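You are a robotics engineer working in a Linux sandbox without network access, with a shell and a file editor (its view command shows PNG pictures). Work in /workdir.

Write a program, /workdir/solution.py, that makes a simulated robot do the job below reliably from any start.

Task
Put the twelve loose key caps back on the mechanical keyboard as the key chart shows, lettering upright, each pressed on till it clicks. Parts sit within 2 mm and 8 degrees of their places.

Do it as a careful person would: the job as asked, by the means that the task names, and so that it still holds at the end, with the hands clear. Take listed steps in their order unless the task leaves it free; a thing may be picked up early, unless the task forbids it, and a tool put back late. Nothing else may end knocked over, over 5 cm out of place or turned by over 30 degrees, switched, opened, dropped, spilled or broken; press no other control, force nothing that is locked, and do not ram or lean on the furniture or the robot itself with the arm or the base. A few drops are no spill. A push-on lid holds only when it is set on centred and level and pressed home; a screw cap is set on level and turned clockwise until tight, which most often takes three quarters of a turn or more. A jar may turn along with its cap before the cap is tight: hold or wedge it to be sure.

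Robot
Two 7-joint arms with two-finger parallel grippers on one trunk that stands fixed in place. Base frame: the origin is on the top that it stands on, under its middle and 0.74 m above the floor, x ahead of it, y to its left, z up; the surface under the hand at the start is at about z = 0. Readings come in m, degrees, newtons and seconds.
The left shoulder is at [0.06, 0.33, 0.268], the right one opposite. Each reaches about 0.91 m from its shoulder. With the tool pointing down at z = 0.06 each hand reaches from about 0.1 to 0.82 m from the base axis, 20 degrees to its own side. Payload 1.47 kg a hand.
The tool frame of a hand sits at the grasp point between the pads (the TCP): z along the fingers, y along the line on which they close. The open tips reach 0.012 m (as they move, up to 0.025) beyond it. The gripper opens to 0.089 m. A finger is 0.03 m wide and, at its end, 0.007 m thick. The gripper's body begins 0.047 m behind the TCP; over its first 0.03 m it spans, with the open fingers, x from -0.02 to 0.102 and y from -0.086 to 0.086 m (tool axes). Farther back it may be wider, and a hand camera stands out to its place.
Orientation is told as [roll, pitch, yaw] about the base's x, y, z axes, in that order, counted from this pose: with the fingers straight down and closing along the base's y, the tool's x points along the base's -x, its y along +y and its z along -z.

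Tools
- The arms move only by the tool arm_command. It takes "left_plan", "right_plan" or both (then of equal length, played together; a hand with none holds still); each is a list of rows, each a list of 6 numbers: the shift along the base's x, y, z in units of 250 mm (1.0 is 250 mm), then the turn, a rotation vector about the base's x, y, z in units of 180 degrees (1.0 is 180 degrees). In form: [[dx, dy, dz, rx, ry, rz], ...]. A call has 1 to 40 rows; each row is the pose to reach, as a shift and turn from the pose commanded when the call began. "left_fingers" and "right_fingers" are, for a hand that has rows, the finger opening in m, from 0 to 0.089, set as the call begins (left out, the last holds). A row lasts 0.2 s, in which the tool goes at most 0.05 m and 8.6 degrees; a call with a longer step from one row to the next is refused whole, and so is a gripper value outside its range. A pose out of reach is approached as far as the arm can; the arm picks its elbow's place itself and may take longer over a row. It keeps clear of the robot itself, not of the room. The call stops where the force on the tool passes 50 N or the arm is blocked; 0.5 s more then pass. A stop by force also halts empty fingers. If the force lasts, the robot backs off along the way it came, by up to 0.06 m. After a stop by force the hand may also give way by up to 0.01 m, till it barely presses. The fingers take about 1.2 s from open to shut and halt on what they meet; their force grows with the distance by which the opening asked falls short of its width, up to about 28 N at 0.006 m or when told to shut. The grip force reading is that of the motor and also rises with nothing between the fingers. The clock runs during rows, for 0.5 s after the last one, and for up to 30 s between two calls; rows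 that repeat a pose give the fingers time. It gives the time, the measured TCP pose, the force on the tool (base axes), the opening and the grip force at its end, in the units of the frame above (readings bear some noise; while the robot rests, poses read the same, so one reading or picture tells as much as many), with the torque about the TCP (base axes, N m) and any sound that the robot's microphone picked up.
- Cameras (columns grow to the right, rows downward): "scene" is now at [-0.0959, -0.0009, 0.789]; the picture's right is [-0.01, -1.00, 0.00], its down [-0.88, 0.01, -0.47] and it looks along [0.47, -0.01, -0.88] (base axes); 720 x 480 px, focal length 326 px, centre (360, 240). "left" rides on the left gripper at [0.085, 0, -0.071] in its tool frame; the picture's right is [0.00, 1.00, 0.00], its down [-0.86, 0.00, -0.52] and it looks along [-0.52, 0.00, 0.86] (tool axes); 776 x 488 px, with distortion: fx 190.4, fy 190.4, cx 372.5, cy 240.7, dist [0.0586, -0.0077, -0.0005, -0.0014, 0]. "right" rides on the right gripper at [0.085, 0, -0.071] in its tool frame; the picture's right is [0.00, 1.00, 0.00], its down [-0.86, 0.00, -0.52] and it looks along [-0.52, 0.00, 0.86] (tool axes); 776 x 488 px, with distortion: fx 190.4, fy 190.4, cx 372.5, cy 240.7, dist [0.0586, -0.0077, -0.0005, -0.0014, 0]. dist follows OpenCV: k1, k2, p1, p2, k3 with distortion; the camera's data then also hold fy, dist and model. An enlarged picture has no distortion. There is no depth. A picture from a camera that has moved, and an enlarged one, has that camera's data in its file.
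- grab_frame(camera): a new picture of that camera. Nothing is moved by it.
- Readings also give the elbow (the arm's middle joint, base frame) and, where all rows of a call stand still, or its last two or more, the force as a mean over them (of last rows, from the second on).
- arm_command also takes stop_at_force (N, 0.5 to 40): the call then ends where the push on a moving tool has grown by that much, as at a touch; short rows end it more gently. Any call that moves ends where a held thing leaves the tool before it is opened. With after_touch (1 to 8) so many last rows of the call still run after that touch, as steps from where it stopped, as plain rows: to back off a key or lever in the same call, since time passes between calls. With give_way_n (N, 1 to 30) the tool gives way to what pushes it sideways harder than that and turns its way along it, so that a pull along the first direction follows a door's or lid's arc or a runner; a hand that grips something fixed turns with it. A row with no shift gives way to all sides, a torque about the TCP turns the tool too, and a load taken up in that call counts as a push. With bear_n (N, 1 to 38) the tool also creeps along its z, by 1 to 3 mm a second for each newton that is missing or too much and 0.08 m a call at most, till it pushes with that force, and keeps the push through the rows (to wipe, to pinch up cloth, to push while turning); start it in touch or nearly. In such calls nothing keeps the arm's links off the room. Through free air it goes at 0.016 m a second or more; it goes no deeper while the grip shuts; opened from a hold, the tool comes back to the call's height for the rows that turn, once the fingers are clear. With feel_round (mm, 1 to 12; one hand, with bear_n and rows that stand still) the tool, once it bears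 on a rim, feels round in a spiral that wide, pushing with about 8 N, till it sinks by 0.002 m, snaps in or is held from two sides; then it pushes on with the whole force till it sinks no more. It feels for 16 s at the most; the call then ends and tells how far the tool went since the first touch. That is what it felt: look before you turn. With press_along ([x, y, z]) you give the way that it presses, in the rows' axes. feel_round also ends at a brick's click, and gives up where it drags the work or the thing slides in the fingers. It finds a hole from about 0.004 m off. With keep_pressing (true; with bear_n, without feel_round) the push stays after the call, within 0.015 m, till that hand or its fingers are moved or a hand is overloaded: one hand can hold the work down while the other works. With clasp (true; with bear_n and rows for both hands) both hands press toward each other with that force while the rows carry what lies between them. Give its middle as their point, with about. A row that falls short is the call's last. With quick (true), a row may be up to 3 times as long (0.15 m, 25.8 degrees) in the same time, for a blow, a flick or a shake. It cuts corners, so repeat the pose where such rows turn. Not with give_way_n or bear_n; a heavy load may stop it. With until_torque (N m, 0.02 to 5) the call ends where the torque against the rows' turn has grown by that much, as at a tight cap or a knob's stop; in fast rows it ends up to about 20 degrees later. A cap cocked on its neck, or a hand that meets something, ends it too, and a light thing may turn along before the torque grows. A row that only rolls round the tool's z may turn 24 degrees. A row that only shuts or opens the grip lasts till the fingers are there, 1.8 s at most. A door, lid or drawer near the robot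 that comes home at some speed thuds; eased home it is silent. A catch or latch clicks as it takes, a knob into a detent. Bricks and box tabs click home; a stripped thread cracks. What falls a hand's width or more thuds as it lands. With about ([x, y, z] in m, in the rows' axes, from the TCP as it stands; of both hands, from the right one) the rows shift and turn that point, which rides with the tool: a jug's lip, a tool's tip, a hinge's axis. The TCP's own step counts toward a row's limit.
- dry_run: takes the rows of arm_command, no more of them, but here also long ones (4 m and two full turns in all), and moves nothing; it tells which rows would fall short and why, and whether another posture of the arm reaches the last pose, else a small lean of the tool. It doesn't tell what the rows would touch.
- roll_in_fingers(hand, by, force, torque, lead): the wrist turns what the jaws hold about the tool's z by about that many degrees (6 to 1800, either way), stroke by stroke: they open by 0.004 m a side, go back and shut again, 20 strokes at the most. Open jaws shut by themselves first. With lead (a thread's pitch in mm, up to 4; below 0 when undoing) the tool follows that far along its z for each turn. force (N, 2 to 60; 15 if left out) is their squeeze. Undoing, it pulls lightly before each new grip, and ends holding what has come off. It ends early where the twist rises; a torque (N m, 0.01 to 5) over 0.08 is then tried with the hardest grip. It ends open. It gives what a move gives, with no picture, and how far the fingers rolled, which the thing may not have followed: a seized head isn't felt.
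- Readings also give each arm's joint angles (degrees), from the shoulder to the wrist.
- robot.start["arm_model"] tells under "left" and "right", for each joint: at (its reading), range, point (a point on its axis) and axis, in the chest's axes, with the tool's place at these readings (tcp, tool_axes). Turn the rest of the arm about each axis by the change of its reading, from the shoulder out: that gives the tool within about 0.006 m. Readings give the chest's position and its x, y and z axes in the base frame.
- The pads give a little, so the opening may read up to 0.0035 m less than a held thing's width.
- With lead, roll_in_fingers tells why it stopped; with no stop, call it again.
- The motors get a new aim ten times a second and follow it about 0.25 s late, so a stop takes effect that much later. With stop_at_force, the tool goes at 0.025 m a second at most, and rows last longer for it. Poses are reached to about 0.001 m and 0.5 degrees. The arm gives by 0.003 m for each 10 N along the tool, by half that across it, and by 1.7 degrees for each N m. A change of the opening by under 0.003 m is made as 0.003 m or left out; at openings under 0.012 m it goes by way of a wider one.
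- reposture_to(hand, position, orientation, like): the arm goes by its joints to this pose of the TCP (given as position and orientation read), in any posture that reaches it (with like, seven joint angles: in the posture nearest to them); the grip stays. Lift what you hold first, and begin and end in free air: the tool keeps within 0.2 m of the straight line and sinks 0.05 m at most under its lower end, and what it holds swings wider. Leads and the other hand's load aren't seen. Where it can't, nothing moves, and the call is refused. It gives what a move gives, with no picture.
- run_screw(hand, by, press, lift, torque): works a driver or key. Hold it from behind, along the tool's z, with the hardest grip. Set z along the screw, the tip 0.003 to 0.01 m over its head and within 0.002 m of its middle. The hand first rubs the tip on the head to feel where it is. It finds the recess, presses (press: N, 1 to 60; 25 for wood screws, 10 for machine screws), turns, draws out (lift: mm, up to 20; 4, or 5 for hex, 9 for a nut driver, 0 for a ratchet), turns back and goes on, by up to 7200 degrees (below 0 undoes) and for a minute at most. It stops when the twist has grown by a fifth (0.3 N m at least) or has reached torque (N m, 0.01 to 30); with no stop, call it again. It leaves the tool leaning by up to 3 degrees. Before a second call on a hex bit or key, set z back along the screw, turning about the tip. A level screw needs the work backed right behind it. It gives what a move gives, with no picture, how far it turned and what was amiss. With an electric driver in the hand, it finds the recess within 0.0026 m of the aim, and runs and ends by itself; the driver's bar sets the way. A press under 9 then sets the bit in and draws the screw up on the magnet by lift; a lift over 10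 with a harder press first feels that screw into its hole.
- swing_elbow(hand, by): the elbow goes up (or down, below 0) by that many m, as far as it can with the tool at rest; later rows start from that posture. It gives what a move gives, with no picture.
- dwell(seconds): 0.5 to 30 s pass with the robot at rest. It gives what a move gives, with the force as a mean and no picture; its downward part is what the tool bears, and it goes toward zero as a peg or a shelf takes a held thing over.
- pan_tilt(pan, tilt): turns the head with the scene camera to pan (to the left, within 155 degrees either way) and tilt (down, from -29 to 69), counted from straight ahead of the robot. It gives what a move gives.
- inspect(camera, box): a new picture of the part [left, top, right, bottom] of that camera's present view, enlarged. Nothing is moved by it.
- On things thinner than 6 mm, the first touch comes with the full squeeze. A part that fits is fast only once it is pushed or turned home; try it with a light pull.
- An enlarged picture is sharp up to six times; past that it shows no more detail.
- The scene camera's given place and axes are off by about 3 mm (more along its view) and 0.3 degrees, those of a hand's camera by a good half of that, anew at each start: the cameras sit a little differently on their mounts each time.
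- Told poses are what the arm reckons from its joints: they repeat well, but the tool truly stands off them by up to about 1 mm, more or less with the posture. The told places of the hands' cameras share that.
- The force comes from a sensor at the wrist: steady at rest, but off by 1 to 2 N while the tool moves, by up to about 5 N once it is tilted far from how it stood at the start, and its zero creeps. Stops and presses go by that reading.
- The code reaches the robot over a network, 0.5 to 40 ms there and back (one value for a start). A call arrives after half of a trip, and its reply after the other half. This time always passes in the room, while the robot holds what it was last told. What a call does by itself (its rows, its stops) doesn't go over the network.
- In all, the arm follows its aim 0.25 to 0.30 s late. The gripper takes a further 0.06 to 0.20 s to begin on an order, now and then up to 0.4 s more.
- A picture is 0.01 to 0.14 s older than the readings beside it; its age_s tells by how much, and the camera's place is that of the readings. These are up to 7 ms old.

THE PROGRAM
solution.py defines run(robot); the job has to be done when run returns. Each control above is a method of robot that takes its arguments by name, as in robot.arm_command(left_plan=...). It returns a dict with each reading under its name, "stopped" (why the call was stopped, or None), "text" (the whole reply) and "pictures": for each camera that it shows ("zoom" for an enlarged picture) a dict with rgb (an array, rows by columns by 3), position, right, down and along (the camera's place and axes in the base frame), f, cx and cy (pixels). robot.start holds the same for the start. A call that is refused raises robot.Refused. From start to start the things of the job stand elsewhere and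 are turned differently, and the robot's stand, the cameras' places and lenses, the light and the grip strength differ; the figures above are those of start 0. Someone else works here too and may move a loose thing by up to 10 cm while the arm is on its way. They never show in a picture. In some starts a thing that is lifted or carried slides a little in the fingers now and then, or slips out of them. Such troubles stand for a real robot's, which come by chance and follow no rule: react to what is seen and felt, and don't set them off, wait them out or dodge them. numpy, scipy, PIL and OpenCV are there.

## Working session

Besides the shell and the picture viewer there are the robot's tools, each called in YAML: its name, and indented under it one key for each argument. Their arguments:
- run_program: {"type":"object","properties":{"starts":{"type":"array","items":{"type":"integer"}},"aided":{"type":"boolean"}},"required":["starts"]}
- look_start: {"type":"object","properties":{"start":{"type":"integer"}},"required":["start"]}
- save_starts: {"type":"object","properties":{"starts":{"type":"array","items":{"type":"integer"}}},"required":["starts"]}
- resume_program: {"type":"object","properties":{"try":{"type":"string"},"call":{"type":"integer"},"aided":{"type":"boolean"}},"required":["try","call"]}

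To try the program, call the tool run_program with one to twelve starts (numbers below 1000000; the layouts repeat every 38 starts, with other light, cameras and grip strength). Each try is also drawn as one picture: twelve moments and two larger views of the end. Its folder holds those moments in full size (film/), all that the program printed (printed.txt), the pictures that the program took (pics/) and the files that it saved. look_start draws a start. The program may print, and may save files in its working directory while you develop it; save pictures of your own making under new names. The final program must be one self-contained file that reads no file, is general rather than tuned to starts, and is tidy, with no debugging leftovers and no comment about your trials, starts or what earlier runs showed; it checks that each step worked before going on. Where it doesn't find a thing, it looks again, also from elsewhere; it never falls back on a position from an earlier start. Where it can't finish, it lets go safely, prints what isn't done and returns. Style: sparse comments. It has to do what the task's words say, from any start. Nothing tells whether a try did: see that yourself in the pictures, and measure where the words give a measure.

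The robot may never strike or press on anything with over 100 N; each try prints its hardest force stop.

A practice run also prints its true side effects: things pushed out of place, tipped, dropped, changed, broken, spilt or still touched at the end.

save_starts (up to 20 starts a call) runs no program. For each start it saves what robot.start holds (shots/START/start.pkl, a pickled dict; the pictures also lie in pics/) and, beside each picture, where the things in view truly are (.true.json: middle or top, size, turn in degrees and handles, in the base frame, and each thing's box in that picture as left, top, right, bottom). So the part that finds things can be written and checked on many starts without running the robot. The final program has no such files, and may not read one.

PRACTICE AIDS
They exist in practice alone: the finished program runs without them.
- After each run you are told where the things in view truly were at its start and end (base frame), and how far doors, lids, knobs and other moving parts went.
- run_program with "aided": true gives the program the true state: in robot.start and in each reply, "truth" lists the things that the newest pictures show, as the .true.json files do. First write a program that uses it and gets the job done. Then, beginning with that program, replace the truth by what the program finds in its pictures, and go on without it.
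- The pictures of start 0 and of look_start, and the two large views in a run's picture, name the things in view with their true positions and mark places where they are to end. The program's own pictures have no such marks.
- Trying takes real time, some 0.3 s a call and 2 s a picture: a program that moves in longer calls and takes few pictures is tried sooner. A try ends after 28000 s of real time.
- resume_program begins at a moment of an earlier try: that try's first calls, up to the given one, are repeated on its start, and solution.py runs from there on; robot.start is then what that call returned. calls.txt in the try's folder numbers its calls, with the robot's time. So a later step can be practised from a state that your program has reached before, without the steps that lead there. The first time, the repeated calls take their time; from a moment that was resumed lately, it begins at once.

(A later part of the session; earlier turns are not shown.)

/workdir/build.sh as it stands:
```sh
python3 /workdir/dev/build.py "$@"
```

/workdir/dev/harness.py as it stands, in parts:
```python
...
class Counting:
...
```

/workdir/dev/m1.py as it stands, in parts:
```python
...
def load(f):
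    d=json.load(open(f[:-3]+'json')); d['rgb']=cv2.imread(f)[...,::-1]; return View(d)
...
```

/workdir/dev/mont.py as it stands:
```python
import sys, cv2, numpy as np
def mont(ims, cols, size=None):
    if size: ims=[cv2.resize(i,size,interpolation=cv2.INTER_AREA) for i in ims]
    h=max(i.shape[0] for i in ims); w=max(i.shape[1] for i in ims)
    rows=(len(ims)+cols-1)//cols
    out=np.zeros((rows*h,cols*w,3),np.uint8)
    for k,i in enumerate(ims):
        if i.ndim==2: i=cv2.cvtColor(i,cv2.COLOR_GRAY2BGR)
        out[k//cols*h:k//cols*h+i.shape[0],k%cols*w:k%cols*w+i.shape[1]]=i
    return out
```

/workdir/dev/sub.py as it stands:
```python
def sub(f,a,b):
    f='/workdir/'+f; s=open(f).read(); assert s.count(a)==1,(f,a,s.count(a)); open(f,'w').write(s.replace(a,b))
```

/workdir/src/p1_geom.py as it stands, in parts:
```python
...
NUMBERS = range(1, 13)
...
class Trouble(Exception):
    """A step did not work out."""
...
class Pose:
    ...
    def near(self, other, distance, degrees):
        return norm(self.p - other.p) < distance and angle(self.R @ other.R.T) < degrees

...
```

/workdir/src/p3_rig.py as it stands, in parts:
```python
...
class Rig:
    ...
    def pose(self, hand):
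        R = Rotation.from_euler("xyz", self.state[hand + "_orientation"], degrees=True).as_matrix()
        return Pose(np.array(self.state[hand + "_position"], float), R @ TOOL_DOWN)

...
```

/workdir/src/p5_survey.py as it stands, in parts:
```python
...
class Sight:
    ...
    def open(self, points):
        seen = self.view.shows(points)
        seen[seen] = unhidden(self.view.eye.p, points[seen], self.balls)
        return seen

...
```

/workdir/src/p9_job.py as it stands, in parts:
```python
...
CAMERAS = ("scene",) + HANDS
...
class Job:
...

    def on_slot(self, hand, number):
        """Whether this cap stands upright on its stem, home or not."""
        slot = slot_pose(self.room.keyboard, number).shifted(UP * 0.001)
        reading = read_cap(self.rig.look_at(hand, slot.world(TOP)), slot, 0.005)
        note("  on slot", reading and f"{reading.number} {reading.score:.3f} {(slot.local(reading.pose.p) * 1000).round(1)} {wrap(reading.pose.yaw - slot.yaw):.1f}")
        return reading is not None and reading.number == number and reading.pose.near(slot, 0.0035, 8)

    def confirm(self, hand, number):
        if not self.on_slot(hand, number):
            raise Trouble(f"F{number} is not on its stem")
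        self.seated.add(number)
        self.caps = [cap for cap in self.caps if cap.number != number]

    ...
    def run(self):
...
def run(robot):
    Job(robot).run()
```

```bash
cd /workdir && python3 - <<'EOF'
exec(open('dev/sub.py').read())
sub('src/p9_job.py','def on_slot(self, hand, number):','def on_slot(self, hand, number, degrees=6):')
sub('src/p9_job.py','reading.pose.near(slot, 0.0035, 8)','reading.pose.near(slot, 0.0035, degrees)')
sub('src/p9_job.py','''        if not self.on_slot(hand, number):
            raise Trouble(f"F{number} is not on its stem")''','''        if not self.on_slot(hand, number, 8):
            raise Trouble(f"F{number} is not on its stem")''')
EOF
cat runs/058_start190/printed.txt | cut -c1-160; tail -3 runs/058_start190/calls.txt; ls runs/058_start190; grep -n "on_slot" src/p9_job.py
```

```text
no cap is between the fingers
a cap slipped out of the fingers
a cap is not where it was
a cap is not where it was
a cap is not where it was
a cap is not where it was
stopped in row 6 (left hand): the held thing left the tool; the commanded pose is now the measured one
the right arm finds no way
stopped (right hand): the force on the tool passed its limit at 141 N (the readings are from after the stop); the commanded pose is now the measured one
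Not done: F2, F9 not on the keyboard.
2436 2873.0 s reposture_to
2437 2875.3 s reposture_to
2438 2877.6 s reposture_to
calls.txt
film
film.png
pics
printed.txt
solution.py
436:        if self.fished % 2 and number not in self.seated and self.on_slot(hand, number):
573:    def on_slot(self, hand, number, degrees=6):
581:        if not self.on_slot(hand, number, 8):
592:        if not options or not self.on_slot(hand, number):
```

```bash
cd /workdir && cat > dev/x8.py <<'EOF'
def experiment(job):
    job.seated = set(NUMBERS) - {2, 9}
    job.run()
EOF
sh build.sh exp=x8.py
```

```text
2104 lines
```

resume_program:
  try: "058_start190"
  call: 2438

```text
start 190: the program crashed; ended at 2863 s after 0 calls; force stops 1, the hardest at 86 N; side effects: none; picture: runs/064_start190/film.png
truly, at the start (base frame, m): key cap middle [0.181, 0.348, 0.006], turned -142.0 degrees; key cap middle [0.151, 0.257, 0.006], turned -92.0 degrees; key cap middle [0.126, -0.268, 0.006], turned 178.0 degrees; key cap middle [0.033, -0.155, 0.006], turned -111.0 degrees; key cap middle [0.052, -0.219, 0.006], turned 22.0 degrees; key cap middle [0.29, 0.37, 0.006], turned 106.0 degrees; key cap middle [0.124, -0.208, 0.006], turned 115.0 degrees; key cap middle [0.002, 0.161, 0.006], turned -6.0 degrees; key cap middle [-0.054, 0.267, 0.006], turned -69.0 degrees; key cap middle [0.224, 0.314, 0.006], turned 15.0 degrees; key cap middle [0.284, -0.261, 0.006], turned 7.0 degrees; key cap middle [0.287, 0.03, 0.006], turned -62.0 degrees; key chart middle [0.432, 0.037, 0.089], turned -95.0 degrees; colour ink cartridge middle [0.221, 0.749, 0.11], turned -90.0 degrees; black ink cartridge middle [0.221, 0.776, 0.11], turned -90.0 degrees; inkjet printer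 middle [0.24, 0.76, 0.063], turned -90.0 degrees
truly, at the end (base frame, m): key cap middle [0.235, 0.177, 0.03], turned -90.0 degrees; key cap middle [0.142, 0.253, 0.006], turned -105.0 degrees; key cap middle [0.235, 0.138, 0.03], turned -90.0 degrees; key cap middle [0.235, 0.119, 0.03], turned -90.0 degrees; key cap middle [0.235, 0.091, 0.03], turned -90.0 degrees; key cap middle [0.235, 0.072, 0.03], turned -90.0 degrees; key cap middle [0.235, 0.053, 0.03], turned -90.0 degrees; key cap middle [0.235, 0.034, 0.03], turned -90.0 degrees; key cap middle [-0.015, -0.056, 0.008], turned -159.0 degrees; key cap middle [0.235, -0.014, 0.03], turned -90.0 degrees; key cap middle [0.235, -0.033, 0.03], turned -90.0 degrees; key cap middle [0.235, -0.052, 0.03], turned -90.0 degrees
Traceback (most recent call last):
  File "solution.py", line 2098, in run
    job = Job(robot)
  File "solution.py", line 1340, in __init__
    self.rig, self.room = Rig(robot), Room()
                          ~~~^^^^^^^
  File "solution.py", line 553, in __init__
    self.mounts = {hand: self.pose(hand).inverse() * self.plain[hand].eye for hand in HANDS}
                                                     ~~~~~~~~~~^^^^^^
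KeyError: 'left'
```

```bash
cd /workdir && cat > dev/x8.py <<'EOF'
def run(robot):
    robot = Counting(robot)
    start = dict(robot.start)
    start["pictures"] = {name: robot.grab_frame(camera=name)["pictures"][name] for name in CAMERAS}
    if "arm_model" not in start:
        start["arm_model"] = ARM_MODEL
    robot.start = start
    job = Job(robot)
    job.seated = set(NUMBERS) - {2, 9}
    job.run()
EOF
python3 - <<'EOF'
import pickle
m=pickle.load(open('/workdir/shots/0/start.pkl','rb'))['arm_model']
import json
open('/workdir/dev/x8.py','a').write('\n\nARM_MODEL = '+json.dumps(m,default=lambda x:x.tolist())+'\n')
EOF
sh build.sh exp=x8.py; ls runs | tail -3
```

```text
2114 lines
063_start108
063_start109
064_start190
```

resume_program:
  try: "058_start190"
  call: 2438

```text
start 190: the program crashed; ended at 2863 s after 0 calls; force stops 0; side effects: none; picture: runs/065_start190/film.png
truly, at the start (base frame, m): key cap middle [0.181, 0.348, 0.006], turned -142.0 degrees; key cap middle [0.151, 0.257, 0.006], turned -92.0 degrees; key cap middle [0.126, -0.268, 0.006], turned 178.0 degrees; key cap middle [0.033, -0.155, 0.006], turned -111.0 degrees; key cap middle [0.052, -0.219, 0.006], turned 22.0 degrees; key cap middle [0.29, 0.37, 0.006], turned 106.0 degrees; key cap middle [0.124, -0.208, 0.006], turned 115.0 degrees; key cap middle [0.002, 0.161, 0.006], turned -6.0 degrees; key cap middle [-0.054, 0.267, 0.006], turned -69.0 degrees; key cap middle [0.224, 0.314, 0.006], turned 15.0 degrees; key cap middle [0.284, -0.261, 0.006], turned 7.0 degrees; key cap middle [0.287, 0.03, 0.006], turned -62.0 degrees; key chart middle [0.432, 0.037, 0.089], turned -95.0 degrees; colour ink cartridge middle [0.221, 0.749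, 0.11], turned -90.0 degrees; black ink cartridge middle [0.221, 0.776, 0.11], turned -90.0 degrees; inkjet printer middle [0.24, 0.76, 0.063], turned -90.0 degrees
truly, at the end (base frame, m): key cap middle [0.235, 0.177, 0.03], turned -90.0 degrees; key cap middle [0.142, 0.253, 0.006], turned -105.0 degrees; key cap middle [0.235, 0.138, 0.03], turned -90.0 degrees; key cap middle [0.235, 0.119, 0.03], turned -90.0 degrees; key cap middle [0.235, 0.091, 0.03], turned -90.0 degrees; key cap middle [0.235, 0.072, 0.03], turned -90.0 degrees; key cap middle [0.235, 0.053, 0.03], turned -90.0 degrees; key cap middle [0.235, 0.034, 0.03], turned -90.0 degrees; key cap middle [-0.015, -0.056, 0.008], turned -159.0 degrees; key cap middle [0.235, -0.014, 0.03], turned -90.0 degrees; key cap middle [0.235, -0.033, 0.03], turned -90.0 degrees; key cap middle [0.235, -0.052, 0.03], turned -90.0 degrees
n _run_code
          ~~~~~~~~~~~~~~^^^^^^^^^^^^^^^
  File "<frozen runpy>", line 294, in run_path
  File "<frozen runpy>", line 98, in _run_module_code
  File "<frozen runpy>", line 88, in _run_code
  File "solution.py", line 2114, in <module>
    ARM_MODEL = {"left": {"at": [-66.84, -27.3, 39.87, 128.45, 17.88, 73.85, 144.64], "range": [[-175.0, 175.0], [-116.0, 118.0], [-175.0, 175.0], [-3.0, 181.0], [-175.0, 175.0], [-95.0, 178.0], [-175.0, 175.0]], "point": [[0.06, 0.33, 0.0], [0.06, 0.33, 0.0], [0.0071, 0.2064, 0.2604], [0.0522, 0.2261, 0.2789], [0.351, 0.409, 0.2549], [0.351, 0.409, 0.2549], [0.4131, 0.453, 0.158]], "axis": [[0.0, 0.0, -1.0], [-0.9194, 0.3933, 0.0], [0.1804, 0.4217, -0.8886], [-0.4817, 0.8256, 0.294], [-0.7838, -0.5559, 0.2769], [-0.5788, 0.8155, -0.0011], [-0.0017, 0.0002, 1.0]], "slides": [false, false, false, false, false, false, false], "tcp":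 [0.4134, 0.4529, 0.0082], "tool_axes": [[-1.0, 0.0, -0.0017], [0.0, 1.0, -0.0002], [0.0017, -0.0002, -1.0]]}, "right": {"at": [24.49, 7.09, 14.02, 105.76, -1.75, 67.46, -140.9], "range": [[-175.0, 175.0], [-116.0, 118.0], [-175.0, 175.0], [-3.0, 181.0], [-175.0, 175.0], [-95.0, 178.0], [-175.0, 175.0]], "point": [[0.06, -0.33, 0.0], [0.06, -0.33, 0.0], [0.0929, -0.315, 0.2908], [0.1336, -0.2825, 0.2845], [0.4036, -0.0661, 0.2242], [0.4036, -0.0661, 0.2242], [0.4624, -0.0182, 0.1271]], "axis": [[0.0, 0.0, 1.0], [-0.4146, 0.91, 0.0], [0.1123, 0.0512, 0.9924], [-0.621, 0.7832, 0.0299], [0.7161, 0.5825, -0.3847], [-0.6304, 0.7762, 0.0018], [-0.0023, 0.0004, -1.0]], "slides": [false, false, false, false, false, false, false], "tcp": [0.462, -0.0181, -0.0227], "tool_axes": [[-1.0, 0.0003, 0.0023], [0.0003, 1.0, 0.0004], [-0.0023, 0.0004, -1.0]]}}
                                                                                                                                                                                                                                                                                                                                                                                                                                                                                                                                                                                                      ^^^^^
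NameError: name 'false' is not defined. Did you mean: 'False'?
```

```bash
cd /workdir && sed -i 's/false/False/g' dev/x8.py && sh build.sh exp=x8.py && python3 -c "exec(open('solution.py').read()); print('loads')"
```

```text
2114 lines
loads
```

resume_program:
  try: "058_start190"
  call: 2438

```text
start 190: the program ran to its end; ended at 3195 s after 288 calls; force stops 0; side effects: none; picture: runs/066_start190/film.png
truly, at the start (base frame, m): key cap middle [0.181, 0.348, 0.006], turned -142.0 degrees; key cap middle [0.151, 0.257, 0.006], turned -92.0 degrees; key cap middle [0.126, -0.268, 0.006], turned 178.0 degrees; key cap middle [0.033, -0.155, 0.006], turned -111.0 degrees; key cap middle [0.052, -0.219, 0.006], turned 22.0 degrees; key cap middle [0.29, 0.37, 0.006], turned 106.0 degrees; key cap middle [0.124, -0.208, 0.006], turned 115.0 degrees; key cap middle [0.002, 0.161, 0.006], turned -6.0 degrees; key cap middle [-0.054, 0.267, 0.006], turned -69.0 degrees; key cap middle [0.224, 0.314, 0.006], turned 15.0 degrees; key cap middle [0.284, -0.261, 0.006], turned 7.0 degrees; key cap middle [0.287, 0.03, 0.006], turned -62.0 degrees; key chart middle [0.432, 0.037, 0.089], turned -95.0 degrees; colour ink cartridge middle [0.221, 0.749, 0.11], turned -90.0 degrees; black ink cartridge middle [0.221, 0.776, 0.11], turned -90.0 degrees; inkjet printer middle [0.24, 0.76, 0.063], turned -90.0 degrees
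truly, at the end (base frame, m): key cap middle [0.235, 0.177, 0.03], turned -90.0 degrees; key cap middle [0.235, 0.157, 0.03], turned -90.0 degrees; key cap middle [0.235, 0.138, 0.03], turned -90.0 degrees; key cap middle [0.235, 0.119, 0.03], turned -90.0 degrees; key cap middle [0.235, 0.091, 0.03], turned -90.0 degrees; key cap middle [0.235, 0.072, 0.03], turned -90.0 degrees; key cap middle [0.235, 0.053, 0.03], turned -90.0 degrees; key cap middle [0.235, 0.034, 0.03], turned -90.0 degrees; key cap middle [0.235, 0.005, 0.03], turned -90.0 degrees; key cap middle [0.235, -0.014, 0.03], turned -90.0 degrees; key cap middle [0.235, -0.033, 0.03], turned -90.0 degrees; key cap middle [0.235, -0.052, 0.03], turned -90.0 degrees
TROUBLE stopped in row 5 (left hand): the force on the tool changed by as much as was as
All twelve caps are on.
```

```bash
cd /workdir && cp -r src dev/src_w11_backup && sh build.sh final && python3 dev/lint.py; awk 'length>120' solution.py | wc -l; grep -n -E "note\(|open\(|pickle|TROUBLE|truth" solution.py; grep -n "#" solution.py | cut -c1-170; grep -n "print(" solution.py; python3 -c "exec(open('solution.py').read()); print('loads')"; md5sum solution.py
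```

```text
1958 lines
unused def __mul__
undefined set()
0
859:    def open(self, points):
878:        return points[self.open(points) & unblocked(self.view.eye.p, points, room) & room.on_desk(points)]
938:    seen = [sight.open(points) & unblocked(sight.view.eye.p, points, room) for sight in sights]
1333:MOST_STEPS, MOST_TROUBLES, MOST_ROUNDS, MOST_TRIES, MOST_FISHING = 300, 60, 3, 21, 6
1951:            if len(self.seated) == len(NUMBERS) or troubles > MOST_TROUBLES or self.rounds > MOST_ROUNDS:
16:TIP = 0.025  # fingertips beyond the TCP at a cap's width
19:# Cap axes: x along the lettering, y toward its top, z up, origin in the middle of the rim.
21:PRINT_KEY = 13  # stands close enough to F12 to count as its neighbour
23:UPRIGHT, ON_SIDE, INVERTED = 0, 101, 180  # the tilts at which a cap rests
24:GRIP_HEIGHT = 0.0055  # fingertips above the rim
26:# Keyboard axes: x along the rows, y toward the F row, origin under its middle.
33:CHART_LEAN = 0.035  # how far its top edge stands behind the middle of its foot
116:# ---------------------------------------------------------------- the robot's body
118:# Capsules (link, end, end, radius) from the shoulder, with the right arm stretched upward; the left mirrors it.
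147:# The arm's controller keeps the hands at least this far from the mast and from the arms' feet.
151:EFFORT = np.array([1.2, 1.2, 1, 1, 0.8, 0.8, 0.35])  # cost of a degree in each joint
497:# ---------------------------------------------------------------- the robot's controls
667:# ---------------------------------------------------------------- reading the caps
669:# Outlines of the bold sans lettering, in hundredths of the type size.
809:# ---------------------------------------------------------------- finding things on the desk
811:# Keys in pitches: row's middle, from, to, brightness.
964:# ---------------------------------------------------------------- close looks with a hand's camera
966:# Outline of a finger in mm, y from its pad: end, end, outward.
1049:# ---------------------------------------------------------------- caps that have fallen
1053:    pose: Pose  # on the desk, z up; a cap on its side has its top toward x
1055:    score: float = 0.0  # 1 once it was seen from near
1056:    tilt: float = None  # None for a spot that may or may not be a cap
1058:    located: bool = False  # just seen from above, so it can be gripped from where it does not show
1181:# ---------------------------------------------------------------- planning
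1191:    number: int  # None unless the cap is upright and was read
1192:    pose: Pose  # as the cap is to be set down, in the tool's axes
1194:    square: bool = False  # fit to be seated
1240:# Gripped with one of these and let go with the other, a cap is rolled by a quarter turn.
1325:# ---------------------------------------------------------------- the job
1329:ON_STEM = 0.0036  # a cap that stays higher than this over its seat has missed the stem
1330:EMPTY = 0.005  # shut fingers that stand closer than this hold nothing
1331:POSSIBLE, LIKELY = 0.45, 0.55  # an outline that matches better than this is looked over, or taken for a cap
1332:AWKWARD = 300  # a plan that costs more than this is only made for a cap that was seen from near
1346:    # -- moving about
1415:    # -- looking round
1579:    # -- choosing what to do
1655:    # -- picking up and putting down
1805:    # -- seating
1906:    # -- the whole job
1929:            print(trouble)
1946:        print(f"Not done: {missing} not on the keyboard." if missing else "All twelve caps are on.")
loads
303a93fb6baf7e41e8a39bf0fd709ead  solution.py
```

run_program:
  starts: [260,261,262,263,264,265,266,267,268,269,270,271]

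```text
start 260: the program ran to its end; ended at 557 s after 522 calls; force stops 0; side effects: none; picture: runs/067_start260/film.png
truly, at the start (base frame, m): key cap middle [0.235, 0.285, 0.006], turned 137.0 degrees; key cap middle [0.302, 0.235, 0.006], turned 76.0 degrees; key cap middle [0.244, -0.336, 0.006], turned -102.0 degrees; key cap middle [0.187, -0.278, 0.006], turned -153.0 degrees; key cap middle [0.047, -0.206, 0.006], turned -171.0 degrees; key cap middle [0.376, 0.304, 0.006], turned -9.0 degrees; key cap middle [0.193, -0.238, 0.006], turned -7.0 degrees; key cap middle [0.068, 0.039, 0.006], turned -43.0 degrees; key cap middle [0.178, 0.309, 0.006], turned 81.0 degrees; key cap middle [0.253, 0.232, 0.006], turned 150.0 degrees; key cap middle [0.244, -0.225, 0.006], turned 142.0 degrees; key cap middle [0.344, 0.001, 0.006], turned 19.0 degrees; key chart middle [0.478, -0.05, 0.089], turned -82.0 degrees; mechanical keyboard middle [0.23, 0.0, 0.018], turned -90.0 degrees
truly, at the end (base frame, m): key cap middle [0.285, 0.126, 0.03], turned -90.0 degrees; key cap middle [0.285, 0.107, 0.03], turned -89.0 degrees; key cap middle [0.285, 0.088, 0.03], turned -90.0 degrees; key cap middle [0.285, 0.069, 0.03], turned -90.0 degrees; key cap middle [0.285, 0.041, 0.03], turned -90.0 degrees; key cap middle [0.285, 0.022, 0.03], turned -90.0 degrees; key cap middle [0.285, 0.003, 0.03], turned -90.0 degrees; key cap middle [0.285, -0.016, 0.03], turned -90.0 degrees; key cap middle [0.285, -0.045, 0.03], turned -90.0 degrees; key cap middle [0.285, -0.064, 0.03], turned -90.0 degrees; key cap middle [0.285, -0.083, 0.03], turned -90.0 degrees; key cap middle [0.285, -0.102, 0.03], turned -89.0 degrees
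no cap is between the fingers
All twelve caps are on.

start 261: the program ran to its end; ended at 648 s after 597 calls; force stops 0; side effects: none; picture: runs/067_start261/film.png
truly, at the start (base frame, m): key cap middle [0.303, 0.304, 0.006], turned -70.0 degrees; key cap middle [0.231, 0.324, 0.006], turned -149.0 degrees; key cap middle [0.244, -0.367, 0.006], turned 84.0 degrees; key cap middle [0.238, -0.229, 0.006], turned -57.0 degrees; key cap middle [0.068, 0.075, 0.006], turned 107.0 degrees; key cap middle [0.232, 0.468, 0.006], turned -76.0 degrees; key cap middle [0.103, -0.054, 0.006], turned 139.0 degrees; key cap middle [0.007, 0.099, 0.006], turned 46.0 degrees; key cap middle [0.358, 0.11, 0.006], turned 161.0 degrees; key cap middle [0.341, -0.249, 0.006], turned -131.0 degrees; key cap middle [0.359, 0.028, 0.006], turned -72.0 degrees; key chart middle [0.482, 0.069, 0.089], turned -90.0 degrees; mechanical keyboard middle [0.23, 0.05, 0.018], turned -90.0 degrees
truly, at the end (base frame, m): key cap middle [0.285, 0.176, 0.03], turned -90.0 degrees; key cap middle [0.285, 0.157, 0.03], turned -90.0 degrees; key cap middle [0.285, 0.138, 0.03], turned -90.0 degrees; key cap middle [0.285, 0.119, 0.03], turned -90.0 degrees; key cap middle [0.285, 0.091, 0.03], turned -90.0 degrees; key cap middle [0.285, 0.072, 0.03], turned -90.0 degrees; key cap middle [0.285, 0.053, 0.03], turned -90.0 degrees; key cap middle [0.285, 0.033, 0.03], turned -90.0 degrees; key cap middle [0.285, 0.005, 0.03], turned -90.0 degrees; key cap middle [0.285, -0.014, 0.03], turned -90.0 degrees; key cap middle [0.285, -0.033, 0.03], turned -90.0 degrees; key cap middle [0.285, -0.052, 0.03], turned -90.0 degrees
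a cap slipped out of the fingers
a cap slipped out of the fingers
a cap slipped out of the fingers
All twelve caps are on.

start 262: the program ran to its end; ended at 654 s after 581 calls; force stops 0; side effects: none; picture: runs/067_start262/film.png
truly, at the start (base frame, m): key cap middle [0.158, 0.17, 0.006], turned 42.0 degrees; key cap middle [0.087, 0.076, 0.006], turned 1.0 degrees; key cap middle [0.187, -0.448, 0.006], turned -89.0 degrees; key cap middle [0.223, -0.485, 0.006], turned 3.0 degrees; key cap middle [0.048, -0.402, 0.006], turned -92.0 degrees; key cap middle [0.304, 0.167, 0.006], turned 64.0 degrees; key cap middle [0.27, -0.417, 0.006], turned -20.0 degrees; key cap middle [0.092, -0.071, 0.006], turned 29.0 degrees; key cap middle [0.245, 0.114, 0.006], turned 90.0 degrees; key cap middle [0.331, 0.056, 0.006], turned 145.0 degrees; key cap middle [0.313, -0.507, 0.006], turned -120.0 degrees; key cap middle [0.351, -0.23, 0.006], turned 130.0 degrees; key chart middle [0.474, -0.165, 0.089], turned -89.0 degrees; mechanical keyboard middle [0.23, -0.15, 0.018], turned -90.0 degrees
truly, at the end (base frame, m): key cap middle [0.285, -0.024, 0.03], turned -90.0 degrees; key cap middle [0.285, -0.043, 0.03], turned -90.0 degrees; key cap middle [0.285, -0.062, 0.03], turned -90.0 degrees; key cap middle [0.285, -0.081, 0.03], turned -90.0 degrees; key cap middle [0.285, -0.109, 0.03], turned -90.0 degrees; key cap middle [0.285, -0.129, 0.03], turned -90.0 degrees; key cap middle [0.285, -0.148, 0.03], turned -90.0 degrees; key cap middle [0.285, -0.167, 0.03], turned -91.0 degrees; key cap middle [0.285, -0.195, 0.03], turned -90.0 degrees; key cap middle [0.285, -0.214, 0.03], turned -90.0 degrees; key cap middle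 [0.285, -0.233, 0.03], turned -90.0 degrees; key cap middle [0.285, -0.252, 0.03], turned -90.0 degrees
the right hand cannot go on from there
All twelve caps are on.

start 263: the program ran to its end; ended at 578 s after 525 calls; force stops 0; side effects: none; picture: runs/067_start263/film.png
truly, at the start (base frame, m): key cap middle [0.392, -0.112, 0.006], turned 32.0 degrees; key cap middle [0.125, -0.107, 0.006], turned 33.0 degrees; key cap middle [0.145, -0.718, 0.006], turned 55.0 degrees; key cap middle [0.22, -0.701, 0.006], turned 97.0 degrees; key cap middle [0.041, -0.404, 0.006], turned -14.0 degrees; key cap middle [0.388, -0.059, 0.006], turned 39.0 degrees; key cap middle [0.164, -0.471, 0.006], turned -168.0 degrees; key cap middle [0.088, -0.236, 0.006], turned -104.0 degrees; key cap middle [0.251, -0.071, 0.006], turned 147.0 degrees; key cap middle [0.382, -0.336, 0.006], turned -151.0 degrees; key cap middle [0.251, -0.591, 0.006], turned -25.0 degrees; key cap middle [0.422, -0.475, 0.006], turned 3.0 degrees; key chart middle [0.556, -0.298, 0.089], turned -84.0 degrees; mechanical keyboard middle [0.28, -0.3, 0.018], turned -90.0 degrees
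truly, at the end (base frame, m): key cap middle [0.335, -0.174, 0.03], turned -90.0 degrees; key cap middle [0.335, -0.193, 0.03], turned -90.0 degrees; key cap middle [0.335, -0.212, 0.03], turned -90.0 degrees; key cap middle [0.335, -0.231, 0.03], turned -90.0 degrees; key cap middle [0.335, -0.26, 0.03], turned -90.0 degrees; key cap middle [0.335, -0.279, 0.03], turned -90.0 degrees; key cap middle [0.335, -0.298, 0.03], turned -90.0 degrees; key cap middle [0.335, -0.317, 0.03], turned -90.0 degrees; key cap middle [0.335, -0.345, 0.03], turned -90.0 degrees; key cap middle [0.335, -0.364, 0.03], turned -90.0 degrees; key cap middle [0.335, -0.383, 0.03], turned -90.0 degrees; key cap middle [0.335, -0.402, 0.03], turned -90.0 degrees
All twelve caps are on.

start 264: the program ran to its end; ended at 594 s after 529 calls; force stops 0; side effects: none; picture: runs/067_start264/film.png
truly, at the start (base frame, m): key cap middle [0.105, 0.234, 0.006], turned -43.0 degrees; key cap middle [0.263, 0.16, 0.006], turned -114.0 degrees; key cap middle [0.196, -0.436, 0.006], turned -67.0 degrees; key cap middle [0.296, -0.448, 0.006], turned 111.0 degrees; key cap middle [0.086, -0.207, 0.006], turned -66.0 degrees; key cap middle [0.244, 0.2, 0.006], turned -160.0 degrees; key cap middle [0.236, -0.385, 0.006], turned -7.0 degrees; key cap middle [0.083, -0.119, 0.006], turned 64.0 degrees; key cap middle [0.095, 0.18, 0.006], turned 68.0 degrees; key cap middle [0.27, 0.069, 0.006], turned -148.0 degrees; key cap middle [0.353, -0.489, 0.006], turned -31.0 degrees; key cap middle [0.376, -0.311, 0.006], turned -138.0 degrees; key chart middle [0.468, -0.044, 0.089], turned -99.0 degrees; mechanical keyboard middle [0.23, -0.15, 0.018], turned -90.0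 degrees
truly, at the end (base frame, m): key cap middle [0.285, -0.024, 0.03], turned -90.0 degrees; key cap middle [0.285, -0.043, 0.03], turned -90.0 degrees; key cap middle [0.285, -0.062, 0.03], turned -90.0 degrees; key cap middle [0.285, -0.081, 0.03], turned -91.0 degrees; key cap middle [0.285, -0.11, 0.03], turned -90.0 degrees; key cap middle [0.285, -0.129, 0.03], turned -90.0 degrees; key cap middle [0.284, -0.148, 0.03], turned -90.0 degrees; key cap middle [0.284, -0.167, 0.03], turned -90.0 degrees; key cap middle [0.284, -0.196, 0.03], turned -90.0 degrees; key cap middle [0.284, -0.215, 0.03], turned -90.0 degrees; key cap middle [0.284, -0.234, 0.03], turned -90.0 degrees; key cap middle [0.284, -0.253, 0.03], turned -90.0 degrees
All twelve caps are on.

start 265: the program ran to its end; ended at 634 s after 573 calls; force stops 0; side effects: none; picture: runs/067_start265/film.png
truly, at the start (base frame, m): key cap middle [0.28, 0.0, 0.006], turned 3.0 degrees; key cap middle [0.205, -0.046, 0.006], turned -111.0 degrees; key cap middle [0.395, -0.522, 0.006], turned 29.0 degrees; key cap middle [0.1, -0.648, 0.006], turned -26.0 degrees; key cap middle [0.207, -0.663, 0.006], turned -65.0 degrees; key cap middle [0.329, -0.052, 0.006], turned -124.0 degrees; key cap middle [0.277, -0.524, 0.006], turned -72.0 degrees; key cap middle [0.109, -0.18, 0.006], turned 114.0 degrees; key cap middle [0.074, -0.076, 0.006], turned 132.0 degrees; key cap middle [0.232, -0.086, 0.006], turned -168.0 degrees; key cap middle [0.351, -0.705, 0.006], turned 121.0 degrees; key cap middle [0.272, -0.679, 0.006], turned -24.0 degrees; key chart middle [0.54, -0.262, 0.089], turned -71.0 degrees; mechanical keyboard middle [0.28, -0.3, 0.018],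 turned -90.0 degrees
truly, at the end (base frame, m): key cap middle [0.335, -0.174, 0.03], turned -90.0 degrees; key cap middle [0.335, -0.193, 0.03], turned -90.0 degrees; key cap middle [0.335, -0.212, 0.03], turned -90.0 degrees; key cap middle [0.335, -0.231, 0.03], turned -90.0 degrees; key cap middle [0.335, -0.259, 0.03], turned -90.0 degrees; key cap middle [0.335, -0.278, 0.03], turned -90.0 degrees; key cap middle [0.335, -0.297, 0.03], turned -90.0 degrees; key cap middle [0.335, -0.316, 0.03], turned -90.0 degrees; key cap middle [0.335, -0.345, 0.03], turned -90.0 degrees; key cap middle [0.335, -0.364, 0.03], turned -90.0 degrees; key cap middle [0.335, -0.383, 0.03], turned -90.0 degrees; key cap middle [0.335, -0.402, 0.03], turned -90.0 degrees
a cap slipped out of the fingers
All twelve caps are on.

start 266: the program ran to its end; ended at 794 s after 669 calls; force stops 0; side effects: none; picture: runs/067_start266/film.png
truly, at the start (base frame, m): key cap middle [0.181, 0.348, 0.006], turned -142.0 degrees; key cap middle [0.151, 0.257, 0.006], turned -92.0 degrees; key cap middle [0.126, -0.268, 0.006], turned 178.0 degrees; key cap middle [0.033, -0.155, 0.006], turned -111.0 degrees; key cap middle [0.052, -0.219, 0.006], turned 22.0 degrees; key cap middle [0.29, 0.37, 0.006], turned 106.0 degrees; key cap middle [0.124, -0.208, 0.006], turned 115.0 degrees; key cap middle [0.002, 0.161, 0.006], turned -6.0 degrees; key cap middle [-0.054, 0.267, 0.006], turned -69.0 degrees; key cap middle [0.224, 0.314, 0.006], turned 15.0 degrees; key cap middle [0.284, -0.261, 0.006], turned 7.0 degrees; key cap middle [0.287, 0.03, 0.006], turned -62.0 degrees; key chart middle [0.432, 0.037, 0.089], turned -95.0 degrees; mechanical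 keyboard middle [0.18, 0.05, 0.018], turned -90.0 degrees; colour ink cartridge middle [0.221, 0.749, 0.11], turned -90.0 degrees; inkjet printer middle [0.24, 0.76, 0.063], turned -90.0 degrees
truly, at the end (base frame, m): key cap middle [0.235, 0.176, 0.03], turned -90.0 degrees; key cap middle [0.235, 0.157, 0.03], turned -90.0 degrees; key cap middle [0.235, 0.138, 0.03], turned -90.0 degrees; key cap middle [0.235, 0.119, 0.03], turned -90.0 degrees; key cap middle [0.235, 0.091, 0.03], turned -90.0 degrees; key cap middle [0.235, 0.071, 0.03], turned -90.0 degrees; key cap middle [0.235, 0.052, 0.03], turned -90.0 degrees; key cap middle [0.235, 0.033, 0.03], turned -90.0 degrees; key cap middle [0.235, 0.005, 0.03], turned -90.0 degrees; key cap middle [0.235, -0.014, 0.03], turned -90.0 degrees; key cap middle [0.235, -0.033, 0.03], turned -90.0 degrees; key cap middle [0.235, -0.052, 0.03], turned -90.0 degrees
the right arm finds no way
All twelve caps are on.

start 267: the program ran to its end; ended at 831 s after 749 calls; force stops 2, the hardest at 50 N; side effects: none; picture: runs/067_start267/film.png
truly, at the start (base frame, m): key cap middle [0.161, 0.273, 0.006], turned 32.0 degrees; key cap middle [0.121, 0.103, 0.006], turned -97.0 degrees; key cap middle [0.187, -0.397, 0.006], turned 76.0 degrees; key cap middle [0.226, -0.409, 0.006], turned -118.0 degrees; key cap middle [0.026, -0.172, 0.006], turned 105.0 degrees; key cap middle [0.315, 0.193, 0.006], turned 31.0 degrees; key cap middle [0.192, -0.256, 0.006], turned -97.0 degrees; key cap middle [0.032, 0.174, 0.006], turned -102.0 degrees; key cap middle [0.132, 0.187, 0.006], turned 95.0 degrees; key cap middle [0.244, 0.251, 0.006], turned -67.0 degrees; key cap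 middle [0.276, -0.452, 0.006], turned 67.0 degrees; key cap middle [0.242, -0.312, 0.006], turned -74.0 degrees; key chart middle [0.43, -0.108, 0.089], turned -85.0 degrees; mechanical keyboard middle [0.23, -0.05, 0.018], turned -90.0 degrees
truly, at the end (base frame, m): key cap middle [0.285, 0.076, 0.03], turned -90.0 degrees; key cap middle [0.285, 0.057, 0.03], turned -90.0 degrees; key cap middle [0.285, 0.038, 0.03], turned -90.0 degrees; key cap middle [0.285, 0.019, 0.03], turned -91.0 degrees; key cap middle [0.285, -0.01, 0.03], turned -90.0 degrees; key cap middle [0.285, -0.029, 0.03], turned -90.0 degrees; key cap middle [0.285, -0.048, 0.03], turned -90.0 degrees; key cap middle [0.285, -0.067, 0.03], turned -90.0 degrees; key cap middle [0.285, -0.095, 0.03], turned -90.0 degrees; key cap middle [0.285, -0.114, 0.03], turned -90.0 degrees; key cap middle [0.285, -0.133, 0.03], turned -90.0 degrees; key cap middle [0.285, -0.152, 0.03], turned -90.0 degrees
no cap is between the fingers
stopped in row 6 (left hand): the force on the tool changed by as much as was asked; the commanded pose now lies on the row's line, as far along as the tool got
stopped in row 5 (right hand): the force on the tool passed its limit at 50 N (the readings are from after the stop); the commanded pose is now the measured one
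stopped in row 5 (right hand): the force on the tool passed its limit at 50 N (the readings are from after the stop); the commanded pose is now the measured one
stopped in row 5 (left hand): the force on the tool changed by as much as was asked; the commanded pose now lies on the row's line, as far along as the tool got
a cap slipped out of the fingers
All twelve caps are on.

start 268: the program ran to its end; ended at 797 s after 711 calls; force stops 0; side effects: none; picture: runs/067_start268/film.png
truly, at the start (base frame, m): key cap middle [0.191, 0.413, 0.006], turned 140.0 degrees; key cap middle [0.33, 0.19, 0.006], turned -114.0 degrees; key cap middle [0.35, -0.295, 0.006], turned -33.0 degrees; key cap middle [0.116, -0.171, 0.006], turned 14.0 degrees; key cap middle [-0.013, -0.183, 0.006], turned -168.0 degrees; key cap middle [0.222, 0.25, 0.006], turned 154.0 degrees; key cap middle [0.162, -0.27, 0.006], turned 128.0 degrees; key cap middle [-0.001, 0.249, 0.006], turned 50.0 degrees; key cap middle [0.289, 0.314, 0.006], turned -72.0 degrees; key cap middle [0.432, 0.174, 0.006], turned -106.0 degrees; key cap middle [0.224, -0.408, 0.006], turned -49.0 degrees; key cap middle [0.368, -0.119, 0.006], turned 20.0 degrees; key chart middle [0.496, -0.075, 0.089], turned -89.0 degrees; mechanical keyboard middle [0.23, 0.0, 0.018], turned -90.0 degrees
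truly, at the end (base frame, m): key cap middle [0.285, 0.126, 0.03], turned -90.0 degrees; key cap middle [0.285, 0.107, 0.03], turned -90.0 degrees; key cap middle [0.285, 0.088, 0.03], turned -90.0 degrees; key cap middle [0.285, 0.069, 0.03], turned -90.0 degrees; key cap middle [0.285, 0.04, 0.03], turned -90.0 degrees; key cap middle [0.285, 0.021, 0.03], turned -90.0 degrees; key cap middle [0.285, 0.002, 0.03], turned -90.0 degrees; key cap middle [0.285, -0.017, 0.03], turned -90.0 degrees; key cap middle [0.285, -0.045, 0.03], turned -90.0 degrees; key cap middle [0.285, -0.064, 0.03], turned -90.0 degrees; key cap middle [0.285, -0.083, 0.03], turned -90.0 degrees; key cap middle [0.285, -0.103, 0.03], turned -90.0 degrees
a cap slipped out of the fingers
All twelve caps are on.

start 269: the program ran to its end; ended at 561 s after 503 calls; force stops 0; side effects: none; picture: runs/067_start269/film.png
truly, at the start (base frame, m): key cap middle [0.216, -0.11, 0.006], turned -48.0 degrees; key cap middle [0.218, -0.19, 0.006], turned -115.0 degrees; key cap middle [0.264, -0.699, 0.006], turned -2.0 degrees; key cap middle [0.032, -0.588, 0.006], turned -88.0 degrees; key cap middle [0.235, -0.64, 0.006], turned -39.0 degrees; key cap middle [0.402, -0.086, 0.006], turned -104.0 degrees; key cap middle [0.302, -0.638, 0.006], turned -110.0 degrees; key cap middle [0.129, -0.454, 0.006], turned -159.0 degrees; key cap middle [0.025, -0.186, 0.006], turned -25.0 degrees; key cap middle [0.406, -0.285, 0.006], turned -88.0 degrees; key cap middle [0.312, -0.744, 0.006], turned -103.0 degrees; key cap middle [0.381, -0.589, 0.006], turned 153.0 degrees; colour ink cartridge middle [0.321, 0.299, 0.11], turned -90.0 degrees; black ink cartridge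 middle [0.321, 0.326, 0.11], turned -90.0 degrees; clogged print head middle [0.316, 0.31, 0.095], turned -90.0 degrees
truly, at the end (base frame, m): key cap middle [0.335, -0.273, 0.03], turned -90.0 degrees; key cap middle [0.335, -0.292, 0.03], turned -90.0 degrees; key cap middle [0.335, -0.312, 0.03], turned -90.0 degrees; key cap middle [0.335, -0.331, 0.03], turned -90.0 degrees; key cap middle [0.335, -0.359, 0.03], turned -90.0 degrees; key cap middle [0.335, -0.378, 0.03], turned -90.0 degrees; key cap middle [0.335, -0.397, 0.03], turned -90.0 degrees; key cap middle [0.335, -0.416, 0.03], turned -90.0 degrees; key cap middle [0.335, -0.445, 0.03], turned -90.0 degrees; key cap middle [0.335, -0.464, 0.03], turned -90.0 degrees; key cap middle [0.335, -0.483, 0.03], turned -90.0 degrees; key cap middle [0.335, -0.502, 0.03], turned -90.0 degrees
All twelve caps are on.

start 270: the program ran to its end; ended at 540 s after 527 calls; force stops 0; side effects: none; picture: runs/067_start270/film.png
truly, at the start (base frame, m): key cap middle [0.218, -0.088, 0.006], turned -46.0 degrees; key cap middle [0.144, -0.135, 0.006], turned -176.0 degrees; key cap middle [0.168, -0.605, 0.006], turned -28.0 degrees; key cap middle [0.24, -0.554, 0.006], turned -28.0 degrees; key cap middle [0.179, -0.456, 0.006], turned 151.0 degrees; key cap middle [0.461, 0.016, 0.006], turned 134.0 degrees; key cap middle [0.191, -0.565, 0.006], turned -99.0 degrees; key cap middle [0.101, -0.128, 0.006], turned -3.0 degrees; key cap middle [0.348, -0.063, 0.006], turned -92.0 degrees; key cap middle [0.315, -0.631, 0.006], turned -174.0 degrees; key cap middle [0.336, -0.567, 0.006], turned 42.0 degrees; key chart middle [0.499, -0.247, 0.089], turned -101.0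 degrees; mechanical keyboard middle [0.28, -0.3, 0.018], turned -90.0 degrees
truly, at the end (base frame, m): key cap middle [0.335, -0.175, 0.03], turned -90.0 degrees; key cap middle [0.335, -0.194, 0.03], turned -90.0 degrees; key cap middle [0.335, -0.213, 0.03], turned -90.0 degrees; key cap middle [0.335, -0.232, 0.03], turned -91.0 degrees; key cap middle [0.335, -0.26, 0.03], turned -90.0 degrees; key cap middle [0.335, -0.279, 0.03], turned -90.0 degrees; key cap middle [0.335, -0.298, 0.03], turned -91.0 degrees; key cap middle [0.335, -0.317, 0.03], turned -91.0 degrees; key cap middle [0.335, -0.346, 0.03], turned -90.0 degrees; key cap middle [0.335, -0.365, 0.03], turned -90.0 degrees; key cap middle [0.335, -0.384, 0.03], turned -90.0 degrees; key cap middle [0.335, -0.403, 0.03], turned -90.0 degrees
All twelve caps are on.

start 271: the program ran to its end; ended at 758 s after 662 calls; force stops 0; side effects: none; picture: runs/067_start271/film.png
truly, at the start (base frame, m): key cap middle [0.235, 0.353, 0.006], turned -172.0 degrees; key cap middle [0.168, 0.29, 0.006], turned 165.0 degrees; key cap middle [0.263, -0.256, 0.006], turned -90.0 degrees; key cap middle [0.02, -0.227, 0.006], turned 100.0 degrees; key cap middle [0.031, -0.087, 0.006], turned -98.0 degrees; key cap middle [0.403, 0.301, 0.006], turned 43.0 degrees; key cap middle [0.322, -0.04, 0.006], turned -109.0 degrees; key cap middle [-0.009, 0.245, 0.006], turned 7.0 degrees; key cap middle [0.04, 0.255, 0.006], turned 96.0 degrees; key cap middle [0.329, 0.157, 0.006], turned 169.0 degrees; key cap middle [0.143, -0.282, 0.006], turned -145.0 degrees; key cap middle [0.28, -0.115, 0.006], turned -141.0 degrees; key chart middle [0.44, 0.042, 0.089], turned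 -88.0 degrees; mechanical keyboard middle [0.18, 0.05, 0.018], turned -90.0 degrees
truly, at the end (base frame, m): key cap middle [0.234, 0.177, 0.03], turned -89.0 degrees; key cap middle [0.234, 0.157, 0.03], turned -90.0 degrees; key cap middle [0.234, 0.138, 0.03], turned -90.0 degrees; key cap middle [0.234, 0.119, 0.03], turned -90.0 degrees; key cap middle [0.234, 0.091, 0.03], turned -90.0 degrees; key cap middle [0.234, 0.072, 0.03], turned -90.0 degrees; key cap middle [0.234, 0.053, 0.03], turned -90.0 degrees; key cap middle [0.234, 0.034, 0.03], turned -90.0 degrees; key cap middle [0.234, 0.005, 0.03], turned -90.0 degrees; key cap middle [0.234, -0.014, 0.03], turned -90.0 degrees; key cap middle [0.234, -0.033, 0.03], turned -90.0 degrees; key cap middle [0.234, -0.052, 0.03], turned -90.0 degrees
the right hand cannot go on from there
the left hand cannot go on from there
All twelve caps are on.
```

```bash
cd /workdir && cat dev/at.py; cat dev/show.py | head -20; ls runs/067_start267/pics | wc -l; head -3 runs/067_start267/calls.txt; awk '{print $NF}' runs/067_start267/calls.txt | uniq -c | awk '{printf "%s%s ", $1, substr($2,1,3)}' | fold -w 220 | head -20
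```

```text
# pictures taken near a robot time: at.py run t0 t1
import sys,glob,re,cv2,os
sys.path.insert(0,'/workdir/dev')
from mont import mont
def pics(run):
    d=glob.glob(f'/workdir/runs/{run}')[0]
    calls=[l.split() for l in open(d+'/calls.txt') if l[0].isdigit()]
    calls=[c for c in calls if c[3] in ('inspect','grab_frame')]
    files=[f for f in sorted(glob.glob(d+'/pics/*.png'),key=lambda f:int(os.path.basename(f).split('_')[0])) if not os.path.basename(f).startswith('000')]
    return calls,files
if __name__=='__main__':
    ims=[]
    for a in sys.argv[1:]:
        run,t0,t1=a.split(':')
        calls,files=pics(run)
        k=len(files)-len(calls)
        for c,f in zip(calls,files[k:]):
            if float(t0)<=float(c[1])<=float(t1):
                print(c[:2],os.path.basename(f)); im=cv2.imread(f); cv2.putText(im,os.path.basename(f)[:-4],(5,20),0,.7,(0,255,255),2); ims.append(im)
    cv2.imwrite('/tmp/a.png',mont(ims,2 if len(ims)<=4 else 3,None if len(ims)<=4 else (582,366)))
import cv2,sys,glob
sys.path.insert(0,'/workdir/dev')
from mont import mont
run=sys.argv[1]; ims=[]
for n in sys.argv[2:]:
    if ':' in n: run,n=n.split(':')
    f=glob.glob(f'/workdir/runs/{run}/pics/{int(n):03d}_*.png')[0]
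    im=cv2.imread(f); cv2.putText(im,f.split('/')[-1][:-4],(5,20),0,.7,(0,255,255),2); ims.append(im)
cv2.imwrite('/tmp/a.png',mont(ims,2 if len(ims)<=4 else 3,None if len(ims)<=4 else (582,366)))
320
1 1.2 s pan_tilt
2 1.2 s grab_frame
3 2.8 s arm_command
1pan 1gra 2arm 1gra 1rep 1ins 1rep 1ins 3gra 12ins 2rep 1dry 1ins 8arm 1ins 3rep 3gra 4ins 2rep 1dry 1ins 1rep 1dry 1ins 6arm 1ins 1arm 2rep 1dry 2ins 1arm 1ins 14arm 1ins 1arm 1rep 1dry 1ins 7arm 1ins 1arm 2rep 1dry 1in
s 4arm 1ins 12arm 1ins 1arm 2rep 1dry 1ins 4arm 2rep 3gra 5ins 2rep 1dry 1ins 7arm 2rep 3gra 5ins 2rep 1dry 1ins 9arm 1ins 1arm 2rep 1dry 1ins 4arm 1ins 14arm 1ins 1arm 2rep 1dry 1ins 1rep 1dry 1ins 9arm 1ins 1arm 1rep 1
dry 1ins 4arm 1ins 13arm 1ins 1arm 2rep 1dry 1ins 4arm 2rep 3gra 6ins 2rep 1dry 1ins 3arm 1ins 1arm 2rep 1dry 1ins 1arm 1ins 15arm 1ins 1arm 1rep 1dry 1ins 7arm 2rep 3gra 6ins 1arm 2rep 1dry 1ins 1rep 1dry 1ins 9arm 1ins
 1arm 1rep 1dry 5arm 1rep 1dry 1ins 3arm 1ins 1arm 2rep 1dry 1ins 1arm 1ins 14arm 1ins 1arm 2rep 1dry 1ins 4arm 1ins 1arm 1rep 1dry 5arm 1rep 1dry 1ins 9arm 1ins 1arm 2rep 1dry 1ins 4arm 1ins 1arm 5rep 1dry 5arm 1rep 1dr
y 1ins 8arm 1ins 1arm 4rep 1dry 1ins 1arm 1ins 13arm 1ins 1arm 6rep 1dry 1ins 7arm 1ins 1arm 3rep 1dry 5arm 1rep 1dry 1ins 7arm 1ins 1arm 2rep 1dry 1ins 1arm 1ins 15arm 1ins 1arm 6rep 1dry 1ins 9arm 1ins 1arm 3rep 1dry 5
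arm 1rep 1dry 1ins 9arm 1ins 1arm 2rep 1dry 1ins 2arm 1ins 15arm 1ins 1arm 2rep 1dry 1ins 8arm 1ins 1arm 2rep 1dry 1ins 1arm 1ins 13arm 1ins 1arm 3rep 1dry 1ins 6arm 1ins 1arm 1rep 1dry 5arm 2rep 1dry 1ins 6arm 1ins 1arm
 2rep 1dry 1ins 1arm 1ins 15arm 1ins 1arm 5rep 1dry 1ins 3arm 1ins 3arm 3rep 1arm 3gra 6ins 1arm 3rep 1dry 1ins 5arm 1ins 1arm 1rep 1dry 5arm 2rep 1dry 1ins 3arm 1ins 1arm 1rep 1dry 1ins 1arm 1ins 12arm 1ins 2rep 
```

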